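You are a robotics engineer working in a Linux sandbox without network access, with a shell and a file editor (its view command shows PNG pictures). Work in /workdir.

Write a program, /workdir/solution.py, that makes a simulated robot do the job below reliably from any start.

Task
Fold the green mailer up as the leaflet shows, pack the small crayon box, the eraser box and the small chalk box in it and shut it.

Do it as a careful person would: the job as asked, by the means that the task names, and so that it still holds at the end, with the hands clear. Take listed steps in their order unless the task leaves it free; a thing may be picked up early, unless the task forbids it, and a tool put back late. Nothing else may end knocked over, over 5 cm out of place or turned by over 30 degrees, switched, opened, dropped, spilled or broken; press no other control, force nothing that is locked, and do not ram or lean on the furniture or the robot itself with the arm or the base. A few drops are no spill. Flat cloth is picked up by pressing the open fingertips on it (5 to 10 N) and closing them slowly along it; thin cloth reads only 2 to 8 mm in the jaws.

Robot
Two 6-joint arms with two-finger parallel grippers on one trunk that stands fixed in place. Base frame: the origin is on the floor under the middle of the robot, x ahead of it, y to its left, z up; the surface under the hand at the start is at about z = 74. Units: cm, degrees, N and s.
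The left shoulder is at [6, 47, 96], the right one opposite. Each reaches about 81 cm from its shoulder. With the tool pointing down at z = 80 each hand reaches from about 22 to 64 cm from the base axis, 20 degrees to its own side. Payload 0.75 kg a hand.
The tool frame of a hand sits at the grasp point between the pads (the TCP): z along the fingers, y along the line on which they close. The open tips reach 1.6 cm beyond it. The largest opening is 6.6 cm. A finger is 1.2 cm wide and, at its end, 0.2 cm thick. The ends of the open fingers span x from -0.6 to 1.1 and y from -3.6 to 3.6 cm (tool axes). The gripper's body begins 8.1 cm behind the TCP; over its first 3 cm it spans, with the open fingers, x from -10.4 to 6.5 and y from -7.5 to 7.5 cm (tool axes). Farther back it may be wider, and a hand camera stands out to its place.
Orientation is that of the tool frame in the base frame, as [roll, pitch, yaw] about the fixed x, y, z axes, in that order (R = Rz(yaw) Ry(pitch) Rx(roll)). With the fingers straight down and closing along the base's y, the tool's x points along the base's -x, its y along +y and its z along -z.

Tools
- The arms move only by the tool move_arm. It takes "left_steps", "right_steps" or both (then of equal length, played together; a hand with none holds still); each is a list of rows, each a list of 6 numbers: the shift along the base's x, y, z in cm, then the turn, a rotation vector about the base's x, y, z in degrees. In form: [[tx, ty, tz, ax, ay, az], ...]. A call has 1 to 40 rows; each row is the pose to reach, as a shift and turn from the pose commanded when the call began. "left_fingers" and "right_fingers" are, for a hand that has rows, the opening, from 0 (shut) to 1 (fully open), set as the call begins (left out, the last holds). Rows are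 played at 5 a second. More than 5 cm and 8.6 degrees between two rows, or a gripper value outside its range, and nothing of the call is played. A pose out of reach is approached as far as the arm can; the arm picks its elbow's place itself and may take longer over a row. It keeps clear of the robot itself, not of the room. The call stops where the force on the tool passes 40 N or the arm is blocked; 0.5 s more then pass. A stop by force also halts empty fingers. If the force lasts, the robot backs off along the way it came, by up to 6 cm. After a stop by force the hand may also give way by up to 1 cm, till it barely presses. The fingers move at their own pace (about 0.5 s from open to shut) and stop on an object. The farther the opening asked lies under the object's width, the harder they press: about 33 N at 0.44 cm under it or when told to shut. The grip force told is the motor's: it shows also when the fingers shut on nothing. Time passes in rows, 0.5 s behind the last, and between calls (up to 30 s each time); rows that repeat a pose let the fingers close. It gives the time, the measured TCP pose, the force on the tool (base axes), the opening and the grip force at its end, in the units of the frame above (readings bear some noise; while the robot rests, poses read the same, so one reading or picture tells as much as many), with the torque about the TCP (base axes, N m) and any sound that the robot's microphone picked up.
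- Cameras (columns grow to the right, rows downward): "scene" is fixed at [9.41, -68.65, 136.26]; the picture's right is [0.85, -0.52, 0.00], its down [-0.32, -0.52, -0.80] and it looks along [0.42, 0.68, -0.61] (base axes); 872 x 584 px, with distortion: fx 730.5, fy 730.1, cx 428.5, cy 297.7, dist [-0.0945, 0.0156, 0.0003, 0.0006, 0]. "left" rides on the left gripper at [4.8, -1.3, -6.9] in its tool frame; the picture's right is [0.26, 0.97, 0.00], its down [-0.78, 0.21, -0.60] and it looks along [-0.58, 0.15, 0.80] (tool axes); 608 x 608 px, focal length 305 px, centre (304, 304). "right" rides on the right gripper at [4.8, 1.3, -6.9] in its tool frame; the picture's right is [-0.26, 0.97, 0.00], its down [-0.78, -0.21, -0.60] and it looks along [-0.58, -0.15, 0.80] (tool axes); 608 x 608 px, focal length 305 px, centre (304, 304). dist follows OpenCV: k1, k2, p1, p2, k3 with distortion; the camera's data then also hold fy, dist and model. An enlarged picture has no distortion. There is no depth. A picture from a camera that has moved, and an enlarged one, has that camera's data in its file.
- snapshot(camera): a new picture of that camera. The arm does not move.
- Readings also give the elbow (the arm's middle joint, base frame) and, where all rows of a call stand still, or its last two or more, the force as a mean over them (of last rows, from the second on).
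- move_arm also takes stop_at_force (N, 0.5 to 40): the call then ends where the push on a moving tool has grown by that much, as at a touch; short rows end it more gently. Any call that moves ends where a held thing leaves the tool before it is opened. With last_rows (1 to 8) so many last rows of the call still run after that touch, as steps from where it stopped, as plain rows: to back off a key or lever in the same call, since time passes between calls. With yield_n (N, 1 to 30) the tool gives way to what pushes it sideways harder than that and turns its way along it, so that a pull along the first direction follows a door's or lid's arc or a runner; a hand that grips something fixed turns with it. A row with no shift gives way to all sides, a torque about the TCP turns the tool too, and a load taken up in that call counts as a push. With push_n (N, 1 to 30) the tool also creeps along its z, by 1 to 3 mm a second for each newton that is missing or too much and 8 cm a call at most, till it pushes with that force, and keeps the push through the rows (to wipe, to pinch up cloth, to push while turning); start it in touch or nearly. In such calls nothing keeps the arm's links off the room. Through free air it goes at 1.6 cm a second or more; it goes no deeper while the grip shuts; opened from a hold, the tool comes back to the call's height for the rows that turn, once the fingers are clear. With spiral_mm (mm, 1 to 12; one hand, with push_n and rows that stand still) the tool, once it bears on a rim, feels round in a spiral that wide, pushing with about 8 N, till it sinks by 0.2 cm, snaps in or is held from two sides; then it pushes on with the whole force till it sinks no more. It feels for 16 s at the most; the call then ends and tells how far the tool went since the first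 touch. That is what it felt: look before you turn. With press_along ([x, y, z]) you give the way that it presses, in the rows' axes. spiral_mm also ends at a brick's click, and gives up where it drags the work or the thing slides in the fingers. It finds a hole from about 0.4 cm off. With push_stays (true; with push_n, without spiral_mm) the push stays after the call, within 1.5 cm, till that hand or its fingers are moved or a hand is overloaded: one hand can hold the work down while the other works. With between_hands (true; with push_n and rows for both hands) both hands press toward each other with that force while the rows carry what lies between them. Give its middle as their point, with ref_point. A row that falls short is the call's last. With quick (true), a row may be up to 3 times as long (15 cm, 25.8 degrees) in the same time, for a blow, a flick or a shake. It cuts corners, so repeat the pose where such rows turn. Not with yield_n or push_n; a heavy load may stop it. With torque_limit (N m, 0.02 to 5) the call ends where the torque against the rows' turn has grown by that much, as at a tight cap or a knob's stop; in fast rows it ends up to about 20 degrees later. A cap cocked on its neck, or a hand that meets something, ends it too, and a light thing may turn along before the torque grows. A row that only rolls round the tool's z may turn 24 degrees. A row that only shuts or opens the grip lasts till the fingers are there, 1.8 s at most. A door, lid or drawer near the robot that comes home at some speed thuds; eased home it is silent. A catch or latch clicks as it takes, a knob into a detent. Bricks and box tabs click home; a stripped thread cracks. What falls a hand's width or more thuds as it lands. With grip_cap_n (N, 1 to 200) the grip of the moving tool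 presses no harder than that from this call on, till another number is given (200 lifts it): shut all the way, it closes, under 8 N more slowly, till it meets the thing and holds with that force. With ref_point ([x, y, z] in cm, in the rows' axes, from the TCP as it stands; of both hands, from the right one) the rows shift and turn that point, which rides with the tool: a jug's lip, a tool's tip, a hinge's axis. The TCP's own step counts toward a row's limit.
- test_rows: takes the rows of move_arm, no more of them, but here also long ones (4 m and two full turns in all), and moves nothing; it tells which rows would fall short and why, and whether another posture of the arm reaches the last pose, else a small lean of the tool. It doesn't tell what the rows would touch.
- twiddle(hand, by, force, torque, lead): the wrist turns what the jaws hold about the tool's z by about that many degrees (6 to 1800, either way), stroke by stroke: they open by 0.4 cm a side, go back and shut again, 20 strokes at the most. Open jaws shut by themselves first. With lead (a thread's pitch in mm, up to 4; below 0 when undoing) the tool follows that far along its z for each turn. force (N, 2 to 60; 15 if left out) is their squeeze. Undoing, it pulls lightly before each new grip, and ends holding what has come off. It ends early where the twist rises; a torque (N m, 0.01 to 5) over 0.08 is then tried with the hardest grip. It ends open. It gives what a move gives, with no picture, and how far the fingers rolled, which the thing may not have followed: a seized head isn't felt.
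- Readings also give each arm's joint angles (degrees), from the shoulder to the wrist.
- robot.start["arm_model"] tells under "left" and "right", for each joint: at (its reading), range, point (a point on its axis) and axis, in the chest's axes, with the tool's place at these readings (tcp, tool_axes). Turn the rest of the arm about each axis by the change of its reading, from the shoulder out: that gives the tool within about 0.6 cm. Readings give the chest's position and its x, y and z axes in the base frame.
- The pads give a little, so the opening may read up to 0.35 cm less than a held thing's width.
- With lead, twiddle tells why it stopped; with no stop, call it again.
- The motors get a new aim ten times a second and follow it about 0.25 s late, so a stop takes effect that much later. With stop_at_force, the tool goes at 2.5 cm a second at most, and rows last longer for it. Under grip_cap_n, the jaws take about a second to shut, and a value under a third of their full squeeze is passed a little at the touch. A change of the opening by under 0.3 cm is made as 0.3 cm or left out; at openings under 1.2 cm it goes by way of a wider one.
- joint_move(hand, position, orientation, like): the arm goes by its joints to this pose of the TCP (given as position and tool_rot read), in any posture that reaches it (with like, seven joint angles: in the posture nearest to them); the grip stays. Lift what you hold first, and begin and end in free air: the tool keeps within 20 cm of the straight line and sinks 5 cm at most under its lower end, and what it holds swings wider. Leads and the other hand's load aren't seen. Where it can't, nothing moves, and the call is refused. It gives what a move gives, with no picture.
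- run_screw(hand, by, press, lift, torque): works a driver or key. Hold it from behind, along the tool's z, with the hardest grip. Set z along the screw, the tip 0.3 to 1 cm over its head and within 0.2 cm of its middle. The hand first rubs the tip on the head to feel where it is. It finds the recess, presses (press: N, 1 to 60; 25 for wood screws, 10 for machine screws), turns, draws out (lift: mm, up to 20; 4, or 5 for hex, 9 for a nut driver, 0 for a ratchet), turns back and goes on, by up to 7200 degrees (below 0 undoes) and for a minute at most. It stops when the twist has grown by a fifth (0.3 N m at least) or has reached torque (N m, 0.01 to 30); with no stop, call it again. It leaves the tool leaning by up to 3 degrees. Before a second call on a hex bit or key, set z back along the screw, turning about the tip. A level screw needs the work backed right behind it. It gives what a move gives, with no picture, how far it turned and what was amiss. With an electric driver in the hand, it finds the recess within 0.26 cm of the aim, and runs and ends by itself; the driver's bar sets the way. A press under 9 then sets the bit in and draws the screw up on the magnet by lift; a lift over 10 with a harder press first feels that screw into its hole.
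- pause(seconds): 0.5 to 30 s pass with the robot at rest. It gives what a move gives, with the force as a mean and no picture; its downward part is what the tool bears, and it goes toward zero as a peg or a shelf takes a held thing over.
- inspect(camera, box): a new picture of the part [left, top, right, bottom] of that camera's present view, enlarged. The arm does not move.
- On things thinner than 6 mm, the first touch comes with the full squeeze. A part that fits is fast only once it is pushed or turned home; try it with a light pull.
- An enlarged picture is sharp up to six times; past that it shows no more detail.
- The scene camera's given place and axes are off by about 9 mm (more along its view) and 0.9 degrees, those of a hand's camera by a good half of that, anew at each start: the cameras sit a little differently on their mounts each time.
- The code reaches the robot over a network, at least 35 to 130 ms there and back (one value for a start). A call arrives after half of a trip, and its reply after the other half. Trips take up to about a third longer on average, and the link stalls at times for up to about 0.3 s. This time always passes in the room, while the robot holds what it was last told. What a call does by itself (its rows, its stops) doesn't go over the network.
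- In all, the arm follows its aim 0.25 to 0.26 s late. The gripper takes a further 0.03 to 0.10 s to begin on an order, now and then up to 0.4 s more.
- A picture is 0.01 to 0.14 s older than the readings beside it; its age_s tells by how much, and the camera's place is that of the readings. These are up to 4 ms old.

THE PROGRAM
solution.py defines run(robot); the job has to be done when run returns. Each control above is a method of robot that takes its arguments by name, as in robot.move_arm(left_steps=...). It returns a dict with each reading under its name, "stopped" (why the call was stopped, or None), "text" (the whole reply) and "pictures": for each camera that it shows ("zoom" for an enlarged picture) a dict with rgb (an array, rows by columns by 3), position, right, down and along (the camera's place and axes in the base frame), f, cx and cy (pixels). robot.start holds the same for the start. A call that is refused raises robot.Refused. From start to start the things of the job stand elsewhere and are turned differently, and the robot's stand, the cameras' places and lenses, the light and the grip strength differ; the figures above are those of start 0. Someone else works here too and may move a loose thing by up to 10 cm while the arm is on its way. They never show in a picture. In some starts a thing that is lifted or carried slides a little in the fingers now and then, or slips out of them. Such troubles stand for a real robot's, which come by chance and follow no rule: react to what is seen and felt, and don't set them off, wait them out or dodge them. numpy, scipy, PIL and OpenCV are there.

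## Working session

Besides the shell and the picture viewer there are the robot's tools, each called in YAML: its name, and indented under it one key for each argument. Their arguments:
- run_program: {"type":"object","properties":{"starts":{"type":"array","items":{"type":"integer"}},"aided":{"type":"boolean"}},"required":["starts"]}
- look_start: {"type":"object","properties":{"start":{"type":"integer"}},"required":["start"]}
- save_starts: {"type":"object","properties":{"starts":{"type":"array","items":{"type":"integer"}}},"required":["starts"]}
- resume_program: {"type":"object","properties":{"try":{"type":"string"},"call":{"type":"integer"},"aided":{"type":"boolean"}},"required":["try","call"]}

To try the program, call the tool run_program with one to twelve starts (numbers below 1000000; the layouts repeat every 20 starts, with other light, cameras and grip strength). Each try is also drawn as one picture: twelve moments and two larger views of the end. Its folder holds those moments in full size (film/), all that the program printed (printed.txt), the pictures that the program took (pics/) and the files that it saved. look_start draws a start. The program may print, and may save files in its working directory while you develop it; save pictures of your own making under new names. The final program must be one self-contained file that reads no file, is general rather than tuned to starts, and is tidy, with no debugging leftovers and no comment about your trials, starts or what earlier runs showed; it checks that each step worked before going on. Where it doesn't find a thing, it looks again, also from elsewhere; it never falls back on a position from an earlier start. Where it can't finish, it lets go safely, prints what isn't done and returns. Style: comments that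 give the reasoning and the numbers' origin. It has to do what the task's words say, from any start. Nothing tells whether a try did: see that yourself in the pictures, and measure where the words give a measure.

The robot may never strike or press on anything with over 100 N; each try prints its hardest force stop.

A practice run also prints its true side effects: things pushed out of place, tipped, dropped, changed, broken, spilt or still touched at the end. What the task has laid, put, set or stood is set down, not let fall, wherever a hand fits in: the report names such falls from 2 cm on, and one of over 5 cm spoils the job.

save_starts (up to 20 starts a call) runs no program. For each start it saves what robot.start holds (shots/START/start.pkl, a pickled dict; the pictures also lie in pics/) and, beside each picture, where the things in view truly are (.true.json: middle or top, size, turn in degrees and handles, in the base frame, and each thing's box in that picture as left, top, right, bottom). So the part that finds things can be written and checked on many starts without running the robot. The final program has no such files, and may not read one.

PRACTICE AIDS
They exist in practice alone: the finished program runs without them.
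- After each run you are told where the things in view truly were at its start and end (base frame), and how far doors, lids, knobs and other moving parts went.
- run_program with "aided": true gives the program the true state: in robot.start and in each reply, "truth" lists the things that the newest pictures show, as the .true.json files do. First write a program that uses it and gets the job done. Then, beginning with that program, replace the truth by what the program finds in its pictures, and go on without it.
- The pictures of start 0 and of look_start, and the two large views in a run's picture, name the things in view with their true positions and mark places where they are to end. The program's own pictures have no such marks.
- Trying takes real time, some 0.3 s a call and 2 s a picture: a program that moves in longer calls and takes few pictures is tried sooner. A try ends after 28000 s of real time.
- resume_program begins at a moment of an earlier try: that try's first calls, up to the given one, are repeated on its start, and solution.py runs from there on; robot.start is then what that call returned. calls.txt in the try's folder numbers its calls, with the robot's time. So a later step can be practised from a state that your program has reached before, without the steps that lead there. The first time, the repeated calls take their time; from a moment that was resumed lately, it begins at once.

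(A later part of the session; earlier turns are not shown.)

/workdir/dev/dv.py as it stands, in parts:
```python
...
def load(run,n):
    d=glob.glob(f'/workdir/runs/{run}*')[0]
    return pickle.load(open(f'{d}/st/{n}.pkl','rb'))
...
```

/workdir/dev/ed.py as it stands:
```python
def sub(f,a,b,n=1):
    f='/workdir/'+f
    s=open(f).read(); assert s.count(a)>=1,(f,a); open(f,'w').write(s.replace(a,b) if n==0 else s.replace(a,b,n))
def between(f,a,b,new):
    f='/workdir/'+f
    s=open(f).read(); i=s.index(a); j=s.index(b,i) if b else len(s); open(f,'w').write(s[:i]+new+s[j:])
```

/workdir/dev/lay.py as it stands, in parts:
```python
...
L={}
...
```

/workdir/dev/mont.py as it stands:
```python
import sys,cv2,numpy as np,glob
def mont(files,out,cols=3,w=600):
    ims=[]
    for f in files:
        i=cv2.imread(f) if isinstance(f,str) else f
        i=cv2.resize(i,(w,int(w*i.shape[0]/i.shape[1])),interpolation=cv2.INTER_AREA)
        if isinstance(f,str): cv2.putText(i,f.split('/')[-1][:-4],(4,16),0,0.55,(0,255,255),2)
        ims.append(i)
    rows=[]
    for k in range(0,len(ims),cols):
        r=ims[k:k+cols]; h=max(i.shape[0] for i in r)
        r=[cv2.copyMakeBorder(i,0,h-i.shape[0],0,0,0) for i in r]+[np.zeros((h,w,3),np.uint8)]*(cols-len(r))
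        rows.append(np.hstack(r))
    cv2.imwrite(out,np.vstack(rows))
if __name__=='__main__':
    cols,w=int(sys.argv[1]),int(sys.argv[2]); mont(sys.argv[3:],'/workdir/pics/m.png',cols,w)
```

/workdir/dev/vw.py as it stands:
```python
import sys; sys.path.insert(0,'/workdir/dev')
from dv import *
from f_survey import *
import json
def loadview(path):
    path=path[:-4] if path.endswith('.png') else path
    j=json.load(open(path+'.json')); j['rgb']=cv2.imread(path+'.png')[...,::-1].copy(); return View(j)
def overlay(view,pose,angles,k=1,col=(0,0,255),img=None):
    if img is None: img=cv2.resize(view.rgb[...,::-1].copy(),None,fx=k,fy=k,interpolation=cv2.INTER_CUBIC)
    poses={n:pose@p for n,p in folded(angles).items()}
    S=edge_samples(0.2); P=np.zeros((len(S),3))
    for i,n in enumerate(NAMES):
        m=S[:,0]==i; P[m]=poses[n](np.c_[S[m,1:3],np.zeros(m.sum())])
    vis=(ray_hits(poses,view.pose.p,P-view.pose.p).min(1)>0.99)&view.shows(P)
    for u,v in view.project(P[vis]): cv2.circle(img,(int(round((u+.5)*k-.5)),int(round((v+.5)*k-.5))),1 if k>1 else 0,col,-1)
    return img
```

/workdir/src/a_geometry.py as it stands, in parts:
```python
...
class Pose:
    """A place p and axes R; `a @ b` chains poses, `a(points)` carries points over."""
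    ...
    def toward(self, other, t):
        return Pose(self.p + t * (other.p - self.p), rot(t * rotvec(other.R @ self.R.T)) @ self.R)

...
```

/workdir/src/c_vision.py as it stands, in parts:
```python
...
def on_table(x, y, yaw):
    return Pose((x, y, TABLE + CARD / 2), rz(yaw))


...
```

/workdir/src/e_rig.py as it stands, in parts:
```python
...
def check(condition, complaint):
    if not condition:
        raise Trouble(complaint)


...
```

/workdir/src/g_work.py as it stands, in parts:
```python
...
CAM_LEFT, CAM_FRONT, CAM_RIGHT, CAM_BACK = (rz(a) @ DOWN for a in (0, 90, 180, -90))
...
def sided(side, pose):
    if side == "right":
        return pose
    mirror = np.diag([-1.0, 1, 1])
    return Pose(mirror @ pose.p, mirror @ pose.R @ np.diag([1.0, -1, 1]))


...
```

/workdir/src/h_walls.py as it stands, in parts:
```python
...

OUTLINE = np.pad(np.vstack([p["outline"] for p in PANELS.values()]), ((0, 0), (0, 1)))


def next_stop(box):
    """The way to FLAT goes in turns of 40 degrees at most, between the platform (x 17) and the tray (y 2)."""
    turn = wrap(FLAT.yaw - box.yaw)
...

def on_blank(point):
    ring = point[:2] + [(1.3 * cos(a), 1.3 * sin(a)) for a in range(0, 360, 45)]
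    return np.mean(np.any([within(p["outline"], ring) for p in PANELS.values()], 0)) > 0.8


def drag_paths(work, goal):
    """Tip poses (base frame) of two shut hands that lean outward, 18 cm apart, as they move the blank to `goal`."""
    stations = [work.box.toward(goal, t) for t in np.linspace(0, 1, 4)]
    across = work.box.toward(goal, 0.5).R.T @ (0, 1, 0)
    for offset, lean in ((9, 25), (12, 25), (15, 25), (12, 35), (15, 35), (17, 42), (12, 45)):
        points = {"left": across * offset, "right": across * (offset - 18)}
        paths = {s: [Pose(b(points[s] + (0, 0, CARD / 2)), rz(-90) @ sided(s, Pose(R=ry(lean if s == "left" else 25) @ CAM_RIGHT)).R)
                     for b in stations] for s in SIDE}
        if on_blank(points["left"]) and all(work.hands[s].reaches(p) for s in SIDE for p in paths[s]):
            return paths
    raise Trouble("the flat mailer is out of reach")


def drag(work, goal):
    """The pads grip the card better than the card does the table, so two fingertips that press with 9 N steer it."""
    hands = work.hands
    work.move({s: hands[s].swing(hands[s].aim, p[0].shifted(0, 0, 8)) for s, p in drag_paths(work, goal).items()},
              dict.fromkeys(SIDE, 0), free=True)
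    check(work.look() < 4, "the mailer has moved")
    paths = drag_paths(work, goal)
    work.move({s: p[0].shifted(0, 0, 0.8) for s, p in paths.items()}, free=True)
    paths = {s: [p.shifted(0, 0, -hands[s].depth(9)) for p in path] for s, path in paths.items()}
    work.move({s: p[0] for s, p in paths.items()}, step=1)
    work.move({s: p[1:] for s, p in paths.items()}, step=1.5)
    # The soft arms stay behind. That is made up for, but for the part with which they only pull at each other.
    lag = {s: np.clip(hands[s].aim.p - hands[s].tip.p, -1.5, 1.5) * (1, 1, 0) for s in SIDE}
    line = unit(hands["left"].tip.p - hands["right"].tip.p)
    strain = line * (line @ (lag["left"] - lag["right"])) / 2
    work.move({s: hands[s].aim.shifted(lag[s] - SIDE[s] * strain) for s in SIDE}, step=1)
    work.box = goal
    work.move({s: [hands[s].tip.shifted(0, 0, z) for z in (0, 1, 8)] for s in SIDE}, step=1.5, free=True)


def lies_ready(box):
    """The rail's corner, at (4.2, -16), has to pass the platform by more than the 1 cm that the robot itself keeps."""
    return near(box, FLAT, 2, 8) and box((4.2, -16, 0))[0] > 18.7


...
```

```bash
cd /workdir; cat dev/ex.py dev/dv.py dev/lk.py dev/lay.py dev/lg; cat solution.py
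```

```text
from dv import *
import importlib, traceback
for _f in sorted(glob.glob('/workdir/src/[g-z]_*.py')): globals().update({k:v for k,v in vars(importlib.import_module(os.path.basename(_f)[:-3])).items() if not k.startswith('__')})
TN={'front':'front wall','back':'back wall','lid':'lid','tuck':'tuck flap'}
for _e,_s in (('L','left'),('R','right')): TN.update({'earF'+_e:_s+' front ear','earB'+_e:_s+' back ear','outer'+_e:_s+' outer wall','top'+_e:_s+' wall top','inner'+_e:_s+' inner wall','wing'+_e:_s+' lid wing'})
class S: tol=2.5; ang={}; things={}; troubles=0; limit=99; t0=time.time(); inside=False
def ang(name):
    t=tget('green mailer '+name); return t['now'] if t else None
def changed():
    out=[]
    for k,n in TN.items():
        a=ang(n)
        if a is not None and abs(a-S.ang.get(k,0))>S.tol: S.ang[k]=a; out.append(f'{k}={a:.0f}')
    for t in Dev.truth or []:
        if 'now' not in t and 'centre' in t and t['name'].split()[-1] in ('mailer','box','tray'):
            v=np.r_[t['centre'],t.get('yaw',0)/5,t.get('tilt',0)/5]; n=t['name'].replace('small ','').replace('green ','').split()[0]
            if n not in S.things or np.abs(v-S.things[n]).max()>0.35:
                S.things[n]=v; out.append(f"{n}({t['centre'][0]},{t['centre'][1]},{t['centre'][2]},{t.get('yaw',0):.0f},{t.get('tilt',0):.0f})")
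    return ' '.join(out)
def caller():
    for f in traceback.extract_stack()[::-1]:
        if f.name not in ('caller','move','go','logged_move','note','look','travel','approach'): return f'{f.name}:{f.lineno}'
_move=Rig.move
def logged_move(self,paths,fingers=None,**kw):
    self.robot.save()
    try: _move(self,paths,fingers,**kw)
    finally:
        R=self.box.R.T if self.box else np.eye(3); s=[]
        for k in paths:
            h=self.hands[k]
            if not kw.get('free'): s.append(f"{k[0]} e{(R@(h.tip.p-h.aim.p)).round(1)} F{(R@h.force).round(0)} w{h.opening}")
        c=changed()
        if s or c: log(caller(),' | '.join(s),c)
Rig.move=logged_move
def note(work,views,creases,fits,fit):
    t=tget('green mailer'); d=(fit.pose.p[:2]-t['centre'][:2]).round(2) if t else None
    tr={k:ang(n) for k,n in TN.items()}
    bad={k:(round(fit.angles[k]),round(a)) for k,a in tr.items() if a is not None and (abs(fit.angles[k]-a)>7 or k in creases[:4])}
    log('LOOK',caller(),len(views),fit.support,f'{fit.agreement:.2f}',[f.support-len(f.against) for f in fits] if len(fits)>1 else '','moved',work.box.inv()(fit.pose.p)[:2].round(1),f'{wrap(fit.pose.yaw-work.box.yaw):.0f}',
        'off',d,f"{wrap(fit.pose.yaw-t['yaw']):.1f}" if t else f'at {fit.pose.p[:2]} {fit.pose.yaw:.0f}',bad if t else {k:round(fit.angles[k]) for k in creases})
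    os.makedirs('looks',exist_ok=True)
    pickle.dump(dict(cams=[(Dev.n-len(views)+i+1,c) for i,c in enumerate(work.cams[-len(views):])],box=work.box,angles=work.angles,creases=creases,truth=(t,tr),fit=(fit.pose,fit.angles)),open(f'looks/{Dev.n}.pkl','wb'))
builtins.note=note
_view=Rig.view
def logged_view(self,camera):
    v=_view(self,camera); self.cams=getattr(self,'cams',[])[-3:]+[(camera,v.pose)]; return v
Rig.view=logged_view
def stop_here():
    S.troubles+=1
    if S.troubles>S.limit: raise SystemExit('too many troubles')
builtins.stop_here=stop_here
def begin(robot,run=None,n=0,limit=99):
    robot=Dev(robot,n); S.ang={}; S.things={}; S.troubles=0; S.limit=limit; S.t0=time.time()
    if run is None: rig=Work(robot)
    else:
        rig=load(run,n); rig.robot=robot; rig.__class__=Work
    Dev.obj=rig
    return rig
def finish(rig):
    rig.robot.save(); log('END',changed(),f'{time.time()-S.t0:.0f}s cpu {time.process_time():.0f}',Dev.spent)
def zoom(rig,half=120,at=(0,0,5)):
    v=View(dict(rig.robot.start['pictures']['scene']) if 'scene' in rig.robot.start.get('pictures',{}) else rig.robot.snapshot(camera='scene')['pictures']['scene'])
    u,w=v.project(rig.box(at)); u=np.clip(u,half*1.5,872-half*1.5); w=np.clip(w,half,584-half)
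    rig.call('inspect',camera='scene',box=[int(u-half*1.5),int(w-half),int(u+half*1.5),int(w+half)])
builtins.zoom=zoom
def truth_off(name,pose):
    t=tget(name) or tget('small '+name)
    return f"{(pose.p-np.array(t['centre'])+(0,0,0.8)).round(2)} {(pose.yaw-t['yaw'])%180-90:.1f}" if t else None
builtins.truth_off=truth_off
def proceed(work,first=0,last=99):
    for k,step in list(enumerate(STEPS))[first:last+1]:
        work.step=k; log('STEP',k,step[0])
        if not attempt(work,*step): return give_up(work,STEPS[k:])
"""dev harness: logging, state pickles for resume"""
import sys, pickle, os, builtins, time, glob
import numpy as np
sys.path.insert(0,'/workdir/src')
np.set_printoptions(precision=2,suppress=True,linewidth=220)
_f=None
def log(*a):
    global _f
    if _f is None: _f=open('log.txt','a')
    if a and a[0]=='STEP': Dev.obj.robot.save(True)
    print(f'[{Dev.n}]',*[f'{x:.2f}' if isinstance(x,(float,np.floating)) else x for x in a],file=_f,flush=True)
builtins.log=log
class Dev:
    spent={}; n=0; obj=None; truth=None; last=None
    def __init__(s,robot,n=0):
        s._r=robot; s.start=robot.start; s.Refused=robot.Refused; Dev.n=n; Dev.obj=None
        global _f; _f=None
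        os.makedirs('st',exist_ok=True); Dev.truth=robot.start.get('truth'); Dev.last=robot.start
    def save(s,force=False):
        if Dev.obj is not None and (force or not os.path.exists(f'st/{Dev.n}.pkl')): pickle.dump(Dev.obj,open(f'st/{Dev.n}.pkl','wb'))
    def __reduce__(s): return (type(None),())
    def __getattr__(s,name):
        f=getattr(s._r,name)
        def g(**kw):
            t0=time.time(); r=f(**kw); Dev.n+=1; Dev.spent[name]=Dev.spent.get(name,np.zeros(2))+(1,time.time()-t0)
            if 'truth' in r: Dev.truth=r['truth']
            if 'left_position' in r: Dev.last=r
            if r.get('stopped'): log('STOPPED',r['stopped'])
            for l in r.get('text','').split('\n'):
                if 'out of reach' in l or 'sound' in l or 'heard' in l: log('NOTE',l[:220])
            with open('texts.txt','a') as t: t.write(f'--- {Dev.n} {name} { {k:v for k,v in kw.items() if "steps" not in k} }\n{r.get("text")}\n')
            return r
        return g
def load(run,n):
    d=glob.glob(f'/workdir/runs/{run}*')[0]
    return pickle.load(open(f'{d}/st/{n}.pkl','rb'))
def tangles():
    return ' '.join(f"{t['name'].replace('green mailer ','').replace('left','L').replace('right','R')}={t['now']}" for t in Dev.truth or [] if 'now' in t)
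def tget(name):
    for t in Dev.truth or []:
        if t['name']==name: return t
"""replay a look: lk.py run start n -> overlay; green=found, red=against"""
from ex import *
import json
from PIL import Image
def picture(d,cam,k):
    """k-th picture taken (by call number)"""
    names=sorted(glob.glob(f'{d}/pics/*_{cam}.png'),key=lambda s:int(os.path.basename(s).split('_')[0]))
    return names
def load_look(d,n):
    L=pickle.load(open(f'{d}/looks/{n}.pkl','rb'))
    calls=[l.split() for l in open(f'{d}/texts.txt') if l.startswith('--- ')]
    snaps=[int(c[1]) for c in calls if c[2] in('snapshot','inspect')]
    files=sorted([f for f in glob.glob(f'{d}/pics/*.png') if not os.path.basename(f).startswith('000_')],key=lambda s:int(os.path.basename(s).split('_')[0]))[-len(snaps):]
    views=[]
    for k,(cam,pose) in L['cams']:
        f=files[snaps.index(k)]; assert cam in f,(f,cam)
        p=json.load(open(f[:-3]+'json')); p['rgb']=np.array(Image.open(f).convert('RGB'))
        v=View(p); v.pose=pose; v.file=f; v.camera=cam; views.append(v)
    return L,views
def overlay(views,pose,angles,size=640):
    poses={n:pose@p for n,p in folded(angles).items()}; out=[]
    for v in views:
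        panel,P,uv,normal,behind=contour(v,poses); off,found=seek_outline(v,uv,normal,3)
        wrong=(sample(v.vote,uv-4*normal)<0)|(sample(v.vote,uv+4*normal)>0)
        c=uv.mean(0); h=max(60,np.abs(uv-c).max()+15); k=size/(2*h)
        M=np.array([[k,0,size/2-k*c[0]],[0,k,size/2-k*c[1]]]); im=cv2.warpAffine(v.rgb,M,(size,size),flags=cv2.INTER_CUBIC)
        for (u,w),f,b,x in zip(uv@M[:,:2].T+M[:,2],found,np.isinf(behind),wrong):
            if b: cv2.circle(im,(int(u),int(w)),2,(0,255,255) if f else (255,0,0) if x else (255,255,0),-1)
        out.append(im)
    return out
if __name__=='__main__':
    d=glob.glob(f'/workdir/runs/{sys.argv[1]}_start{sys.argv[2]}')[0]; ims=[]
    for n in sys.argv[3:]:
        L,views=load_look(d,int(n)); ims+=overlay(views,*L['fit'],size=480)
    while len(ims)%3: ims.append(ims[0]*0)
    Image.fromarray(np.vstack([np.hstack(ims[i:i+3]) for i in range(0,len(ims),3)])).save('/workdir/pics/m.png')
from vw import *
L={}
for s in range(20):
    T={}
    for f in glob.glob(f'/workdir/shots/{s}/pics/*.true.json'):
        for t in json.load(open(f))['things']: T[t['name']]=t
    e=T['eraser box']; m=T['green mailer']
    L[s]=dict(tray=Pose((*e['centre'][:2],0),rz(e['yaw']-3)),box=on_table(*m['centre'][:2],m['yaw']),T=T)
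def tray_pts(s):
    g=np.stack(np.meshgrid(np.linspace(-6.5,6.5,27),np.linspace(-14,14,57)),-1).reshape(-1,2)
    return L[s]['tray'](np.c_[g,np.zeros(len(g))])
if __name__=='__main__':
  for s in range(20):
    P=tray_pts(s); out=[]
    for x0,yaw in ((32,-90),(36,-90),(40,-90),(34,-75),(36,-60),(34,-105)):
        for y0 in np.arange(5,-30,-0.5):
            q=on_table(x0,y0,yaw).inv()(P)
            if not ((np.abs(q[:,1])<5.5)&(np.abs(q[:,0])<22.2)).any() and not ((np.abs(q[:,1])<11.5)&(np.abs(q[:,0])<14.3)).any(): break
        out.append(y0)
    print(s,out)
#!/bin/bash
# lg width run-prefix [start]
cd /workdir/runs; d=$(ls -d [0-9]* | tail -1); [ -n "$2" ] && d=$(ls -d $2*_start${3:-*} | head -1); echo $d; sed -E 's/  */ /g; s/\[ /[/g; s/ \]/]/g; s/np.float64//g; s/\. / /g; s/\.\]/]/g; s/-0([] ])/0\1/g; /(lay_in|take|make_room|leave_m)/!s/ (crayon|eraser|chalk|supply)\([^)]*\)//g' $d/log.txt | cut -c1-${1:-230}
import sys; sys.path.insert(0,'/workdir/dev')
from ex import *
def run(robot):
    work=begin(robot,limit=3)
    try: proceed(work)
    except SystemExit: pass
    if work.box: zoom(work,80)
    finish(work)
```

```bash
cd /workdir; cat dev/vw.py; cat > /tmp/a.py <<'E'
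from lay import *
from ex import *
w=load('067_start19',37); w.__class__=Work
for s in range(20):
    b=L[s]['box']; out=[]
    w.box=b
    for k in range(6):
        if lies_ready(w.box): break
        g=next_stop(w.box)
        try: drag_paths(w,g); out.append('ok')
        except Trouble: out.append(f'FAIL->{g.p[:2].round(0)},{g.yaw:.0f}')
        w.box=g
    print(s,b.p[:2],round(b.yaw),out)
E
dev/py /tmp/a.py
```

```text
import sys; sys.path.insert(0,'/workdir/dev')
from dv import *
from f_survey import *
import json
def loadview(path):
    path=path[:-4] if path.endswith('.png') else path
    j=json.load(open(path+'.json')); j['rgb']=cv2.imread(path+'.png')[...,::-1].copy(); return View(j)
def overlay(view,pose,angles,k=1,col=(0,0,255),img=None):
    if img is None: img=cv2.resize(view.rgb[...,::-1].copy(),None,fx=k,fy=k,interpolation=cv2.INTER_CUBIC)
    poses={n:pose@p for n,p in folded(angles).items()}
    S=edge_samples(0.2); P=np.zeros((len(S),3))
    for i,n in enumerate(NAMES):
        m=S[:,0]==i; P[m]=poses[n](np.c_[S[m,1:3],np.zeros(m.sum())])
    vis=(ray_hits(poses,view.pose.p,P-view.pose.p).min(1)>0.99)&view.shows(P)
    for u,v in view.project(P[vis]): cv2.circle(img,(int(round((u+.5)*k-.5)),int(round((v+.5)*k-.5))),1 if k>1 else 0,col,-1)
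    return img
0 [ 36.  -18.8] -99 ['ok']
1 [39.  -4.9] -78 ['ok']
2 [ 34.3 -12.4] -92 ['ok']
3 [ 36.9 -20. ] -102 ['ok']
4 [ 37.4 -19.4] -102 ['ok']
5 [ 39.  -13.7] -60 ['ok']
6 [ 33.3 -18.8] -76 ['ok']
7 [ 29.5 -10.8] -86 ['ok']
8 [ 35.6 -13.8] -86 ['ok']
9 [ 41.2 -10.5] -123 ['ok', 'ok']
10 [ 29.9 -20.5] -75 ['ok']
11 [ 37.8 -23.2] -115 ['ok', 'ok']
12 [ 31.9 -16. ] -134 ['ok', 'ok']
13 [ 31.6 -14.7] -111 ['ok', 'ok']
14 [ 33.2 -15.7] -94 ['ok']
15 [ 39.8 -17.1] -116 ['ok', 'ok']
16 [ 34.5 -13.4] -51 ['ok']
17 [ 37.8 -14.5] -95 ['ok']
18 [ 36.1 -26.6] -58 ['ok']
19 [ 39.3 -16.8] 45 ['FAIL->[ 40. -26.],8', 'ok', 'ok']
```

```bash
cd /workdir; dev/lg 200 067 9 | head -120
```

```text
067_start9
[0] STEP 0 find the flat mailer
[1] survey:44 mailer(41.2,-10.5,74.1,-123,0)
[18] right views 8 8 fingers 1.00 [0.41 0.02 1.78] errors [0 0.04 0.4 0.91 -2.06 2.44 0 0 -0.06 -0.1 -0.54 0 0.08 -0.31 0.81 -0.03 -0.2 -0.04]
[35] left views 8 8 fingers 1.00 [0.37 0.05 1.64] errors [-0.6 0.24 -0.24 0.66 1.06 -2.18 0.14 0.07 -0.15 -0.34 0.13 0.09 0.22 0.33 0.52 -0.2 -0.13 -0.02]
[37] blank [41.45 -10.27 74.14] -123.13 again 1.00 ((0.001364269108603328), (0.014360199102090921))
[37] STEP 1 fold the front wall up
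[41] LOOK drag:47 3 571 0.99 moved [0 0] 0 off [0.27 0.19] -0.2 {}
[43] drag:51 l e[0.1 0.4 1] F[-2 -9 9] w0.0 | r e[-0.1 0.1 0.6] F[10 -3 14] w0.0 
[44] drag:52 l e[-1 1.3 1] F[-7 -7 7] w0.0 | r e[-0.7 0.1 0.6] F[-4 1 6] w0.0 mailer(35.4,-18.3,74.1,-108,0)
[45] drag:57 l e[-0.7 1.2 1] F[1 7 2] w0.0 | r e[-0.7 0.4 0.6] F[-5 3 6] w0.0 mailer(34.6,-18.6,74.1,-105,0)
[49] LOOK lay_ready:72 3 523 0.93 moved [-2.2 1.9] -11 off [0.31 0.17] 0.1 {}
[53] LOOK drag:47 3 523 0.95 moved [0 0] 0 off [0.32 0.17] 0.0 {}
[55] drag:51 l e[0.3 0.5 1.1] F[-5 -3 6] w0.0 | r e[-0.1 0 0.3] F[7 -3 17] w0.0 
[56] drag:52 l e[-0.4 1.5 1.2] F[3 6 2] w0.0 | r e[-0.4 0.2 0.4] F[0 -3 5] w0.0 mailer(34.0,-20.0,74.1,-87,0)
[57] drag:57 l e[-0.3 1.6 1.2] F[4 7 1] w0.0 | r e[-0.3 0.2 0.3] F[-2 3 3] w0.0 mailer(33.5,-20.3,74.1,-84,0)
[61] LOOK lay_ready:72 3 482 0.93 moved [0 1] -19 off [0.26 0.22] 0.3 {}
[65] LOOK drag:47 3 500 0.96 moved [0 0] 0 off [0.29 0.2] 0.3 {}
[67] drag:51 l e[0.4 0.1 1.1] F[-2 0 14] w0.0 | r e[0 -0.1 0.3] F[3 -5 17] w0.0 
[68] drag:52 l e[0 1.5 1.2] F[6 5 2] w0.0 | r e[-0.4 0 0.3] F[-1 -7 11] w0.0 mailer(33.6,-20.2,74.1,-73,0)
[69] drag:57 l e[0 1.7 1.2] F[6 6 2] w0.0 | r e[-0.5 0.1 0.3] F[-1 -4 11] w0.0 mailer(33.3,-20.4,74.1,-71,0)
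[73] LOOK lay_ready:72 3 505 0.97 moved [0.1 0.8] -5 off [0.24 0.18] 0.2 {}
[78] LOOK raise_front:128 3 582 0.98 moved [0.1 0] 0 off [0.24 0.1] 0.0 {'front': (-1, 0)}
[80] pinch_up:86 r e[0 0.1 0.3] F[3 -4 15] w6.55 
[81] pinch_up:88 r e[0 0.3 0.3] F[1 -8 17] w6.03 mailer(33.3,-20.3,74.1,-69,0)
[82] pinch_up:94 r e[-0.1 0.2 0.4] F[1 -5 11] w5.98 front=15
[83] pinch_up:94 r e[-0.1 0.1 0.3] F[1 -3 6] w5.2 front=7
[84] pinch_up:94 r e[0 0.2 -0.1] F[-1 -4 1] w1.98 
[85] pinch_up:100 r e[0 -0.1 0.2] F[0 0 5] w0.0 
[86] pinch_up:103 r e[0 0.1 0.1] F[0 -2 1] w0.0 
[87] pinch_up:104 r e[0 -0.2 0.7] F[0 -7 16] w6.37 mailer(34.7,-19.7,74.1,-69,0)
[91] LOOK pinch_up:107 3 578 0.97 [562, 562] moved [-0.2 1.8] 1 off [0.16 0.09] 0.4 {'front': (6, 6)}
[95] LOOK drag:47 3 506 0.98 moved [0 0.1] 0 off [0.22 0.14] 0.5 {}
[97] drag:51 l e[0.5 0.1 1.1] F[-11 -1 10] w0.0 | r e[0 0.3 0.4] F[1 -8 11] w0.0 
[98] drag:52 l e[0.5 1.2 1.1] F[5 4 1] w0.0 | r e[0 0.7 0.4] F[0 4 4] w0.0 mailer(33.6,-20.4,74.1,-68,0)
[99] drag:57 l e[0.6 1.3 1.1] F[7 4 2] w0.0 | r e[0 0.7 0.4] F[0 4 3] w0.0 mailer(33.0,-20.4,74.1,-67,0)
[103] LOOK lay_ready:72 3 516 0.97 moved [0 0.5] -1 off [0.24 0.14] -0.2 {}
[108] LOOK raise_front:128 3 557 0.97 moved [0.1 0] 0 off [0.27 0.08] -0.4 {'front': (4, 6)}
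[110] pinch_up:86 r e[0 0.1 0.3] F[2 -4 15] w6.53 
[111] pinch_up:88 r e[-0.1 0.3 0.4] F[0 -7 13] w6.01 
[112] pinch_up:94 r e[-0.1 0.2 0.3] F[0 -5 10] w5.59 front=21
[113] pinch_up:94 r e[-0.2 0 0.4] F[1 -9 16] w5.49 front=34
[114] pinch_up:94 r e[-0.2 0 0.6] F[0 -8 15] w5.43 front=47
[116] pinch_up:100 r e[-0.2 0 0.5] F[0 0 10] w5.43 front=27 mailer(33.4,-20.1,74.1,-67,0)
[117] STOPPED stopped in row 2 (right hand): the held thing left the tool; the commanded pose is now the measured one
[118] pinch_up:103 r e[0 -0.1 0.1] F[-1 -5 8] w4.42 
[119] pinch_up:104 r e[0 0 0] F[0 -3 3] w6.6 front=24
[123] LOOK pinch_up:107 3 536 0.98 [527, 527] moved [-0.1 0.8] 1 off [0.24 0.16] 0.3 {'front': (23, 24)}
[125] pinch_up:86 r e[0 0 0.3] F[2 -1 8] w6.58 
[126] pinch_up:88 r e[-0.1 0.1 0.4] F[0 -6 12] w5.02 front=27 mailer(34.0,-19.8,74.2,-66,0)
[127] pinch_up:94 r e[-0.1 0.2 0.4] F[0 -6 13] w4.94 front=42
[128] pinch_up:94 r e[-0.1 0.2 0.5] F[0 -5 13] w4.89 front=58
[129] pinch_up:94 r e[-0.1 0.2 0.7] F[0 -5 14] w4.68 front=74
[131] pinch_up:100 r e[-0.1 0 0.8] F[1 -3 14] w4.45 front=51
[132] pinch_up:103 r e[-0.1 0.1 0.4] F[0 -2 5] w3.98 front=54
[133] pinch_up:104 r e[-0.1 0.2 0.4] F[0 -2 1] w6.6 front=41
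[137] LOOK pinch_up:107 3 531 0.97 [518, 518] moved [-0.2 0.7] 0 off [0.24 0.12] 0.3 {'front': (44, 41)}
[141] LOOK drag:47 3 471 0.97 moved [0 0.1] 0 off [0.28 0.18] 0.5 {}
[143] drag:51 l e[0.4 0.2 1.1] F[-10 0 9] w0.0 | r e[0 0.3 0.4] F[1 -4 9] w0.0 mailer(34.4,-19.9,74.1,-66,0)
[144] drag:52 l e[0.7 1.6 1.1] F[-5 3 6] w0.0 | r e[0 0.7 0.4] F[-1 5 4] w0.0 mailer(33.7,-20.6,74.1,-67,0)
[145] drag:57 l e[0.6 1.1 1.1] F[7 2 2] w0.0 | r e[0.2 0.7 0.4] F[1 5 2] w0.0 mailer(32.8,-20.8,74.1,-65,0)
[149] LOOK lay_ready:72 3 492 0.97 moved [0.2 0.2] 1 off [0.41 0.23] 0.6 {}
[154] LOOK raise_front:128 3 525 0.98 moved [0.1 0] 0 off [0.43 0.13] 0.5 {'front': (42, 41)}
[156] pinch_up:86 r e[-0.1 0.1 0.3] F[-1 -3 15] w6.47 
[157] pinch_up:88 r e[-0.2 0.7 0.4] F[0 -4 11] w3.74 front=51 mailer(33.3,-20.5,74.1,-65,0)
[158] pinch_up:94 r e[-0.1 0.7 0.2] F[0 -1 4] w2.11 front=81
[159] pinch_up:94 r e[-0.1 0.3 0] F[0 -4 3] w0.29 front=116 mailer(32.5,-21.0,74.2,-65,0)
[160] pinch_up:94 r e[-0.2 0 0.5] F[1 -7 10] w0.26 front=131 mailer(32.9,-20.7,74.1,-65,0)
[162] pinch_up:100 r e[-0.1 0.1 0.4] F[0 -1 10] w0.26 front=92
[163] pinch_up:103 r e[-0.1 0 -0.2] F[0 2 -3] w0.23 
[164] pinch_up:104 r e[-0.1 -0.1 -0.1] F[-1 2 -3] w2.55 front=77
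[168] LOOK pinch_up:107 3 558 0.91 [502, 502] moved [0.1 0.5] 0 off [0.62 0.11] 0.2 {'front': (75, 77)}
[170] shut_on_card:113 r e[-0.1 0 0] F[0 -3 1] w0.18 front=89
[171] raise_front:140 r e[-0.1 0.2 0.3] F[0 -4 6] w0.21 front=143 earFL=-13 earFR=-13 mailer(33.6,-20.5,74.2,-65,0)
[172] raise_front:141 r e[0 -0.1 0] F[0 3 -1] w0.18 front=91 earFL=-1 earFR=-1
[173] open_and_leave:108 r e[0 -0.2 0] F[0 3 -2] w2.99 front=84
[177] LOOK raise_front:144 3 555 0.99 moved [0.1 -0.1] -1 off [0.26 0.06] 0.5 {'front': (88, 84)}
[178] STEP 2 fold the back wall up
[182] LOOK raise_back:168 3 500 0.99 moved [-0.1 0.2] 0 off [0.37 0.17] 0.6 {'earBR': (0, 0)}
[184] pinch_up:86 r e[-0.1 0.6 0.8] F[-1 -7 15] w5.8 
[185] pinch_up:88 r e[-0.1 0.8 0.8] F[0 -6 15] w5.23 mailer(34.0,-20.5,74.2,-65,0)
[186] pinch_up:94 r e[0.2 0.8 0.8] F[2 -3 10] w4.47 earBR=16
[187] pinch_up:94 r e[0.5 0.8 0.9] F[3 -5 12] w4.47 earBR=25
[188] pinch_up:94 r e[0.5 0.8 1] F[2 -4 12] w4.47 earBR=33
[189] pinch_up:94 r e[0.5 0.8 1] F[3 -3 12] w4.45 earBR=49
[191] pinch_up:100 r e[0.6 0.8 1] F[1 3 6] w4.32 earBR=25
[192] STOPPED stopped in row 2 (right hand): the held thing left the tool; the commanded pose is now the measured one
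[193] pinch_up:103 r e[0 0 -0.1] F[1 -4 1] w0.0 earBR=20 mailer(33.4,-19.7,74.2,-67,0)
[194] pinch_up:104 r e[0.3 0.1 0.1] F[2 -3 6] w5.72 earBR=0 mailer(32.9,-18.8,74.2,-66,0)
[195] pinch_up:105 earBR=10
[198] LOOK pinch_up:107 3 447 0.97 [434, 434] moved [-2.1 0.4] 0 off [0.29 0.19] 0.3 {'earBR': (11, 10)}
[202] LOOK raise_back:168 3 485 0.96 moved [0 0] 0 off [0.29 0.18] 0.3 {'earBR': (10, 10)}
[204] pinch_up:86 r e[0 0.3 0.8] F[0 -8 13] w5.8 
[205] pinch_up:88 r e[-0.1 0.6 0.9] F[1 -6 15] w4.99 mailer(33.5,-18.4,74.2,-66,0)
[206] pinch_up:94 r e[0.3 0.6 0.9] F[2 -5 12] w4.47 earBR=27
[207] pinch_up:94 r e[0.6 0.7 1] F[3 -5 14] w4.42 earBR=35
[208] pinch_up:94 r e[0.6 0.7 1] F[3 -6 14] w4.39 earBR=43
[209] pinch_up:94 r e[0.5 0.7 1.1] F[4 -5 14] w4.32 earBR=60
[211] pinch_up:100 r e[0.7 0.7 1.1] F[0 2 8] w4.16 earBR=36
[212] STOPPED stopped in row 2 (right hand): the held thing left the tool; the commanded pose is now the measured one
[213] pinch_up:103 r e[0.6 0.2 0.5] F[2 -1 14] w3.07 earBR=40 mailer(33.2,-17.7,74.2,-67,0)
[214] pinch_up:104 r e[0.4 0 0.1] F[2 0 10] w5.67 earBR=33
[218] LOOK pinch_up:107 3 488 0.96 [470, 470] moved [-0.9 0.6] -2 off [0.35 0.13] -0.3 {'earBR': (36, 33)}
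[221] shut_on_card:113 r e[0.1 0.1 0.1] F[1 7 -2] w0.18 earBR=54
[223] raise_back:179 r e[0 0.3 0.2] F[1 2 -1] w0.18 back=103 earBR=-6 mailer(32.9,-18.0,74.2,-64,1)
[224] raise_back:180 r e[0.1 0.1 0.1] F[0 -4 3] w0.18 back=68 earBR=3 mailer(33.0,-17.9,74.4,-66,2)
[225] open_and_leave:108 r e[0.1 0.1 0] F[0 -1 -2] w2.99 back=54 mailer(33.0,-17.9,74.2,-66,0)
[230] LOOK raise_back:186 3 413 0.82 moved [0.2 -0.4] 2 off [0.06 0.1] 0.2 {'earBR': (3, 4)}
[232] shut_on_card:113 r e[0 0.1 0.1] F[-1 -5 2] w0.18 
[234] raise_back:191 r e[-0.1 0.2 0.3] F[0 1 0] w0.18 back=138 earBR=-22 mailer(32.6,-17.8,74.3,-66,1)
[235] raise_back:192 r e[0 0.2 0.1] F[0 -4 0] w0.18 back=85 earBR=0
[236] open_and_leave:108 r e[0 0.2 0] F[0 -1 0] w2.99 back=79
[241] LOOK raise_back:196 3 388 0.94 moved [0 0] 0 off [0.37 0.13] 0.4 {}
[241] STEP 3 fold the left ears in
[245] LOOK hold:129 3 364 0.96 moved [0 0] 0 off [0.32 0.15] 0.3 {'front': (86, 83)}
[247] shut_on_card:113 r e[0 0.1 0] F[0 3 0] w0.18 
[248] hold:135 r e[-0.1 0.1 0.2] F[1 1 2] w0.18 
[249] hold:139 r e[-0.1 0.2 0.2] F[1 3 0] w0.18 back=75 mailer(32.8,-20.2,74.2,-95,0)
[252] LOOK fold_ears:32 2 336 0.95 moved [-0.2 0] 0 off [0.34 0.19] 0.5 {'back': (77, 75)}
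[254] fold_ears:36 l e[0 -0.2 -0.1] F[-5 -4 3] w0.0 earBL=129
```

```bash
cd /workdir; python3 dev/mont.py 2 700 shots/19/pics/000_scene.png shots/12/pics/000_scene.png
```

```text
(no output)
```

View /workdir/pics/m.png

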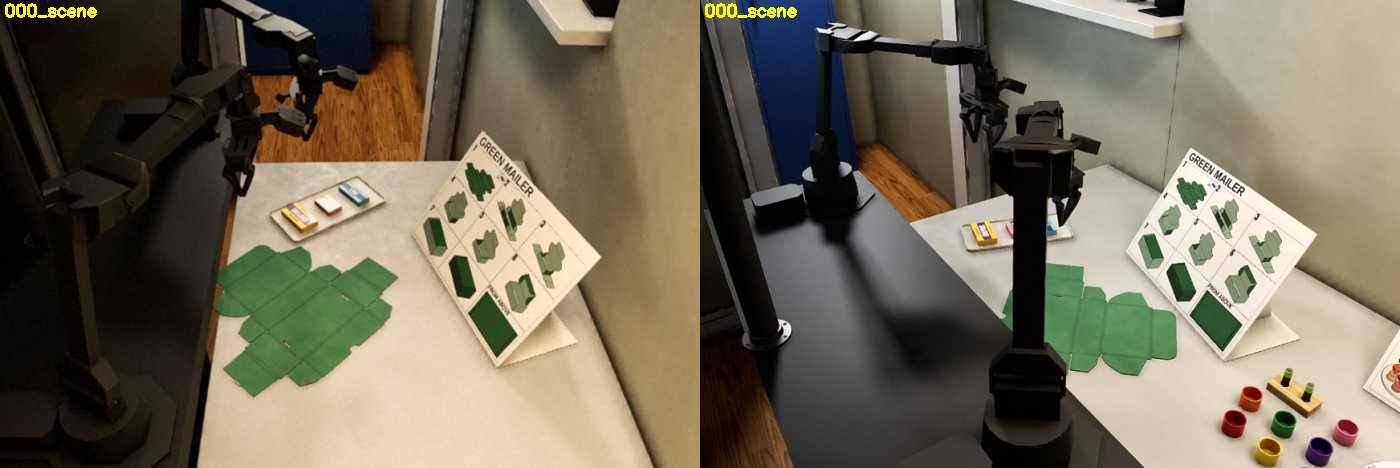

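```bash
cd /workdir; cat > /tmp/e.py <<'E'
from ed import *
between('src/h_walls.py','def on_blank(point):','def drag(work, goal):','''def drag_paths(work, goal):
    """Tip poses (base frame) of two shut hands that lean outward as they move the blank to `goal`. They
    turn it best from spots about 25 cm apart, on both sides of its middle."""
    stations, ways = [work.box.toward(goal, t) for t in np.linspace(0, 1, 4)], {}
    for side in SIDE:
        for spot in SPOTS:
            for lean in (45, 35, 25):
                R = rz(-90) @ sided(side, Pose(R=ry(lean) @ CAM_RIGHT)).R
                path = [Pose(box((*spot, CARD / 2)), R) for box in stations]
                if all(map(work.hands[side].reaches, path)):
                    ways[side, spot] = path
    pairs = [(a, b) for a in SPOTS for b in SPOTS if ("left", a) in ways and ("right", b) in ways
             and all(p.p[1] - q.p[1] > 14 for p, q in zip(ways["left", a], ways["right", b]))]
    check(pairs, "the flat mailer is out of reach")
    a, b = min(pairs, key=lambda k: abs(np.linalg.norm(np.subtract(*k)) - 25) + np.linalg.norm(np.mean(k, 0) - (0, 3)))
    return {"left": ways["left", a], "right": ways["right", b]}


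''')
sub('src/h_walls.py','''for p in PANELS.values()]), ((0, 0), (0, 1)))
''','''for p in PANELS.values()]), ((0, 0), (0, 1)))

# Where a fingertip can press on the blank: outer and inner side walls, wings, bottom, lid and tuck.
SPOTS = [(s * x, y) for x, y in ((12.3, 0), (18.5, 0), (10.5, 16), (6, 0)) for s in (-1, 1)] + [(0, -2), (0, 16), (0, 23.5)]
''')
E
cat dev/ed.py; dev/py /tmp/e.py; cat > /tmp/a.py <<'E'
from lay import *
from ex import *
w=load('067_start19',37); w.__class__=Work
def sim(b):
    out=[]; w.box=b
    for k in range(6):
        if lies_ready(w.box): break
        g=next_stop(w.box)
        try:
            p=drag_paths(w,g); out.append(' '.join(f"{w.box.inv()(p[s][0].p)[:2].round(0)}{np.degrees(np.arccos(-p[s][0].R[2,2])):.0f}" for s in SIDE))
        except Trouble: out.append(f'FAIL->{g.p[:2].round(0)},{g.yaw:.0f}')
        w.box=g
    return out
for s in range(20):
    b=L[s]['box']; print(s,b.p[:2],round(b.yaw),sim(b))
rng=np.random.default_rng(0); bad=0
for s in range(20):
  for k in range(6):
    b=L[s]['box']; a=rng.uniform(0,360); b=on_table(b.p[0]+8*cos(a),b.p[1]+8*sin(a),b.yaw+rng.uniform(-20,20)); o=sim(b)
    if any('FAIL' in x for x in o): print('bad',s,b.p[:2],round(b.yaw),o)
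E
time dev/py /tmp/a.py
```

```text
def sub(f,a,b,n=1):
    f='/workdir/'+f
    s=open(f).read(); assert s.count(a)>=1,(f,a); open(f,'w').write(s.replace(a,b) if n==0 else s.replace(a,b,n))
def between(f,a,b,new):
    f='/workdir/'+f
    s=open(f).read(); i=s.index(a); j=s.index(b,i) if b else len(s); open(f,'w').write(s[:i]+new+s[j:])
0 [ 36.  -18.8] -99 ['[-12.   0.]25 [12.  0.]25']
1 [39.  -4.9] -78 ['[-12.   0.]25 [12.  0.]25']
2 [ 34.3 -12.4] -92 ['[-12.   0.]25 [12.  0.]25']
3 [ 36.9 -20. ] -102 ['[-12.   0.]25 [12.  0.]25']
4 [ 37.4 -19.4] -102 ['[-12.   0.]25 [12. -0.]25']
5 [ 39.  -13.7] -60 ['[-12.  -0.]25 [12.  0.]25']
6 [ 33.3 -18.8] -76 ['[-12.   0.]25 [12.  0.]25']
7 [ 29.5 -10.8] -86 ['[-12.  -0.]25 [12. -0.]25']
8 [ 35.6 -13.8] -86 ['[-12.  -0.]25 [12.  0.]25']
9 [ 41.2 -10.5] -123 ['[-12.   0.]25 [12.  0.]25', '[-12.  -0.]25 [12.  0.]25']
10 [ 29.9 -20.5] -75 ['[-12.  -0.]25 [12. -0.]25']
11 [ 37.8 -23.2] -115 ['[-18.   0.]35 [ 6. -0.]25', '[-12.   0.]25 [12.  0.]25']
12 [ 31.9 -16. ] -134 ['[-18.  -0.]25 [ 6. -0.]25', '[-12.   0.]25 [12. -0.]25']
13 [ 31.6 -14.7] -111 ['[-12.   0.]25 [12.  0.]25', '[-12.   0.]25 [12.  0.]25']
14 [ 33.2 -15.7] -94 ['[-12.   0.]25 [12. -0.]25']
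15 [ 39.8 -17.1] -116 ['[-12.   0.]35 [12.  0.]25', '[-12.   0.]25 [12.  0.]25']
16 [ 34.5 -13.4] -51 ['[-12.   0.]25 [12.  0.]25']
17 [ 37.8 -14.5] -95 ['[-12.   0.]25 [12.  0.]25']
18 [ 36.1 -26.6] -58 ['[-12.  -0.]35 [12. -0.]25']
19 [ 39.3 -16.8] 45 ['[ 0. 16.]25 [-12.   0.]25', '[-10.  16.]25 [ 0. -2.]25', '[-10.  16.]25 [ 6. -0.]25']
bad 0 [ 39.22 -26.12] -119 ['FAIL->[ 33. -20.],-92', '[-12.   0.]25 [12.  0.]25']
bad 3 [ 44.22 -23.22] -108 ['FAIL->[ 33. -20.],-86', '[-12.   0.]25 [12.  0.]25']
bad 4 [ 39.25 -27.18] -112 ['FAIL->[ 33. -20.],-89', '[-12.  -0.]25 [12.  0.]25']
bad 4 [ 43.11 -25.  ] -120 ['FAIL->[ 33. -20.],-92', '[-12.   0.]25 [12.  0.]25']
bad 9 [ 39.66 -18.35] -142 ['FAIL->[ 33. -21.],-104', '[-12.   0.]25 [12.  0.]25']
bad 9 [ 41.6  -18.49] -122 ['FAIL->[ 33. -21.],-94', '[-12.   0.]25 [12.  0.]25']
bad 9 [ 48.42 -13.95] -140 ['FAIL->[ 33. -21.],-103', '[-12.   0.]25 [12.  0.]25']
bad 9 [ 45.54 -17.22] -140 ['FAIL->[ 33. -21.],-103', '[-12.   0.]25 [12.  0.]25']
bad 11 [ 40.73 -30.64] -113 ['FAIL->[ 33. -20.],-89', '[-12.   0.]25 [12.  0.]25']
bad 11 [ 41.12 -30.48] -110 ['FAIL->[ 33. -20.],-87', '[-12.   0.]25 [12.  0.]25']
bad 11 [ 45.54 -25.23] -120 ['FAIL->[ 33. -20.],-93', '[-12.   0.]25 [12.  0.]25']
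bad 11 [ 42.43 -29.72] -129 ['FAIL->[ 33. -21.],-97', '[-12.   0.]25 [12.  0.]25']
bad 12 [ 39.88 -15.5 ] -139 ['FAIL->[ 33. -21.],-102', '[-12.   0.]25 [12.  0.]25']
bad 13 [ 36.88 -20.71] -129 ['FAIL->[ 33. -21.],-97', '[-12.   0.]25 [12.  0.]25']
bad 15 [ 44.93 -23.24] -126 ['FAIL->[ 33. -21.],-96', '[-12.   0.]25 [12.  0.]25']
bad 15 [ 38.04 -24.9 ] -129 ['FAIL->[ 33. -21.],-97', '[-12.   0.]25 [12.  0.]25']
bad 18 [ 41.7  -32.31] -59 ['FAIL->[ 33. -20.],-65']
bad 18 [ 42.92 -30.77] -47 ['FAIL->[ 33. -20.],-65']
bad 18 [ 42.99 -30.66] -73 ['FAIL->[ 33. -20.],-65']
bad 18 [ 41.53 -32.47] -53 ['FAIL->[ 33. -20.],-65']
bad 19 [ 35.61 -23.9 ] 38 ['FAIL->[ 40. -25.],3', '[-10.  16.]25 [6. 0.]25', '[-10.  16.]25 [6. 0.]25']
bad 19 [ 31.31 -17.18] 57 ['FAIL->[ 39. -25.],26', '[ 0. 23.]25 [ 0. -2.]25', '[-10.  16.]25 [6. 0.]25', '[-10.  16.]25 [6. 0.]25']
bad 19 [ 31.32 -16.24] 65 ['FAIL->[ 39. -24.],32', '[ 0. 23.]25 [ 0. -2.]25', '[-11.  16.]25 [6. 0.]25', '[-11.  16.]25 [6. 0.]25']
real	0m6.622s
user	0m6.428s
sys	0m0.126s
```

```bash
cd /workdir; dev/lg 260 067 9 | tail -n +121 | grep -E "LOOK|TROUBLE|STEP|END"; ls runs/067_start9/looks | tr '\n' ' '; ls -d runs/06[3-7]*/looks
```

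```text
[263] LOOK fold_ears:41 2 381 0.97 moved [0.2 -0.2] -1 off [0.35 0.23] -0.3 {'earFL': (75, 78)}
[263] STEP 4 fold the right ears in
[271] LOOK hold:129 3 472 0.95 moved [0.1 -0.2] 0 off [0.28 0.06] 0.6 {'front': (87, 84)}
[278] LOOK fold_ears:32 2 313 0.98 moved [0.2 0.3] 0 off [0.27 0.12] 0.1 {'back': (73, 72), 'earFR': (1, -1)}
[289] LOOK fold_ears:41 2 326 0.98 moved [0.1 0] 1 off [0.25 0.09] 0.2 {'earFR': (74, 81)}
[289] STEP 5 roll the right side wall
[297] LOOK hold:129 3 571 0.88 moved [0 0] 0 off [0.27 0.18] 0.1 {}
[304] LOOK raise_flap:53 2 379 0.88 moved [0.2 0] 0 off [0.27 0.12] 0.2 {}
[312] LOOK fold_side:141 2 242 0.86 moved [-0.1 0.1] 0 off [0.25 0.19] -0.3 {'topR': (40, 47), 'innerR': (7, 2)}
[327] LOOK fold_side:145 2 198 0.81 [147, 154] moved [0.2 0.1] 1 off [0.18 0.04] 0.6 {'front': (89, 88)}
[330] STEP 6 roll the left side wall
[337] LOOK hold:129 3 478 0.71 moved [-0.1 0.2] -1 off [0.37 0.12] -0.0 {}
[343] LOOK raise_flap:53 2 238 0.62 moved [-0.3 0.5] 0 off [0.45 0.24] 1.3 {'back': (98, 91), 'topR': (86, 94), 'innerR': (93, 86)}
[352] LOOK fold_side:141 2 199 0.53 moved [0.2 -0.2] 1 off [0.61 0.1] 1.7 {'back': (98, 89), 'innerL': (8, 2), 'topR': (85, 93)}
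[352] TROUBLE the mailer does not look as it should
[355] LOOK recover:156 1 75 0.43 moved [0 -0.1] 1 off [0.69 0.28] 2.0 {'lid': (5, 1), 'tuck': (1, 0), 'innerL': (9, 2), 'topR': (86, 93)}
[355] TROUBLE the mailer does not look as it should
[358] LOOK recover:156 1 98 0.50 moved [-0.1 0] 2 off [0.8 0.33] 2.7 {'earFL': (76, 85), 'earBL': (75, 85), 'innerL': (9, 2), 'topR': (86, 93)}
[358] TROUBLE the mailer does not look as it should
[359] LOOK recover:156 1 99 0.51 moved [0 0] 2 off [0.81 0.32] 2.8 {'earFL': (76, 85), 'earBL': (75, 85), 'innerL': (9, 2), 'topR': (86, 93)}
[359] TROUBLE the mailer does not look as it should
[360] END 1625s cpu 35 {'move_arm': array([231 , 1349.25]), 'snapshot': array([123 , 175.03]), 'pause': array([5 , 66.19]), 'inspect': array([1 , 2.54])}
103.pkl 108.pkl 123.pkl 137.pkl 141.pkl 149.pkl 154.pkl 168.pkl 177.pkl 182.pkl 198.pkl 202.pkl 218.pkl 230.pkl 241.pkl 245.pkl 252.pkl 263.pkl 271.pkl 278.pkl 289.pkl 297.pkl 304.pkl 312.pkl 327.pkl 337.pkl 343.pkl 352.pkl 355.pkl 358.pkl 359.pkl 41.pkl 49.pkl 53.pkl 61.pkl 65.pkl 73.pkl 78.pkl 91.pkl 95.pkl runs/063_start10/looks
runs/064_start10/looks
runs/065_start10/looks
runs/066_start10/looks
runs/067_start19/looks
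runs/067_start9/looks
```

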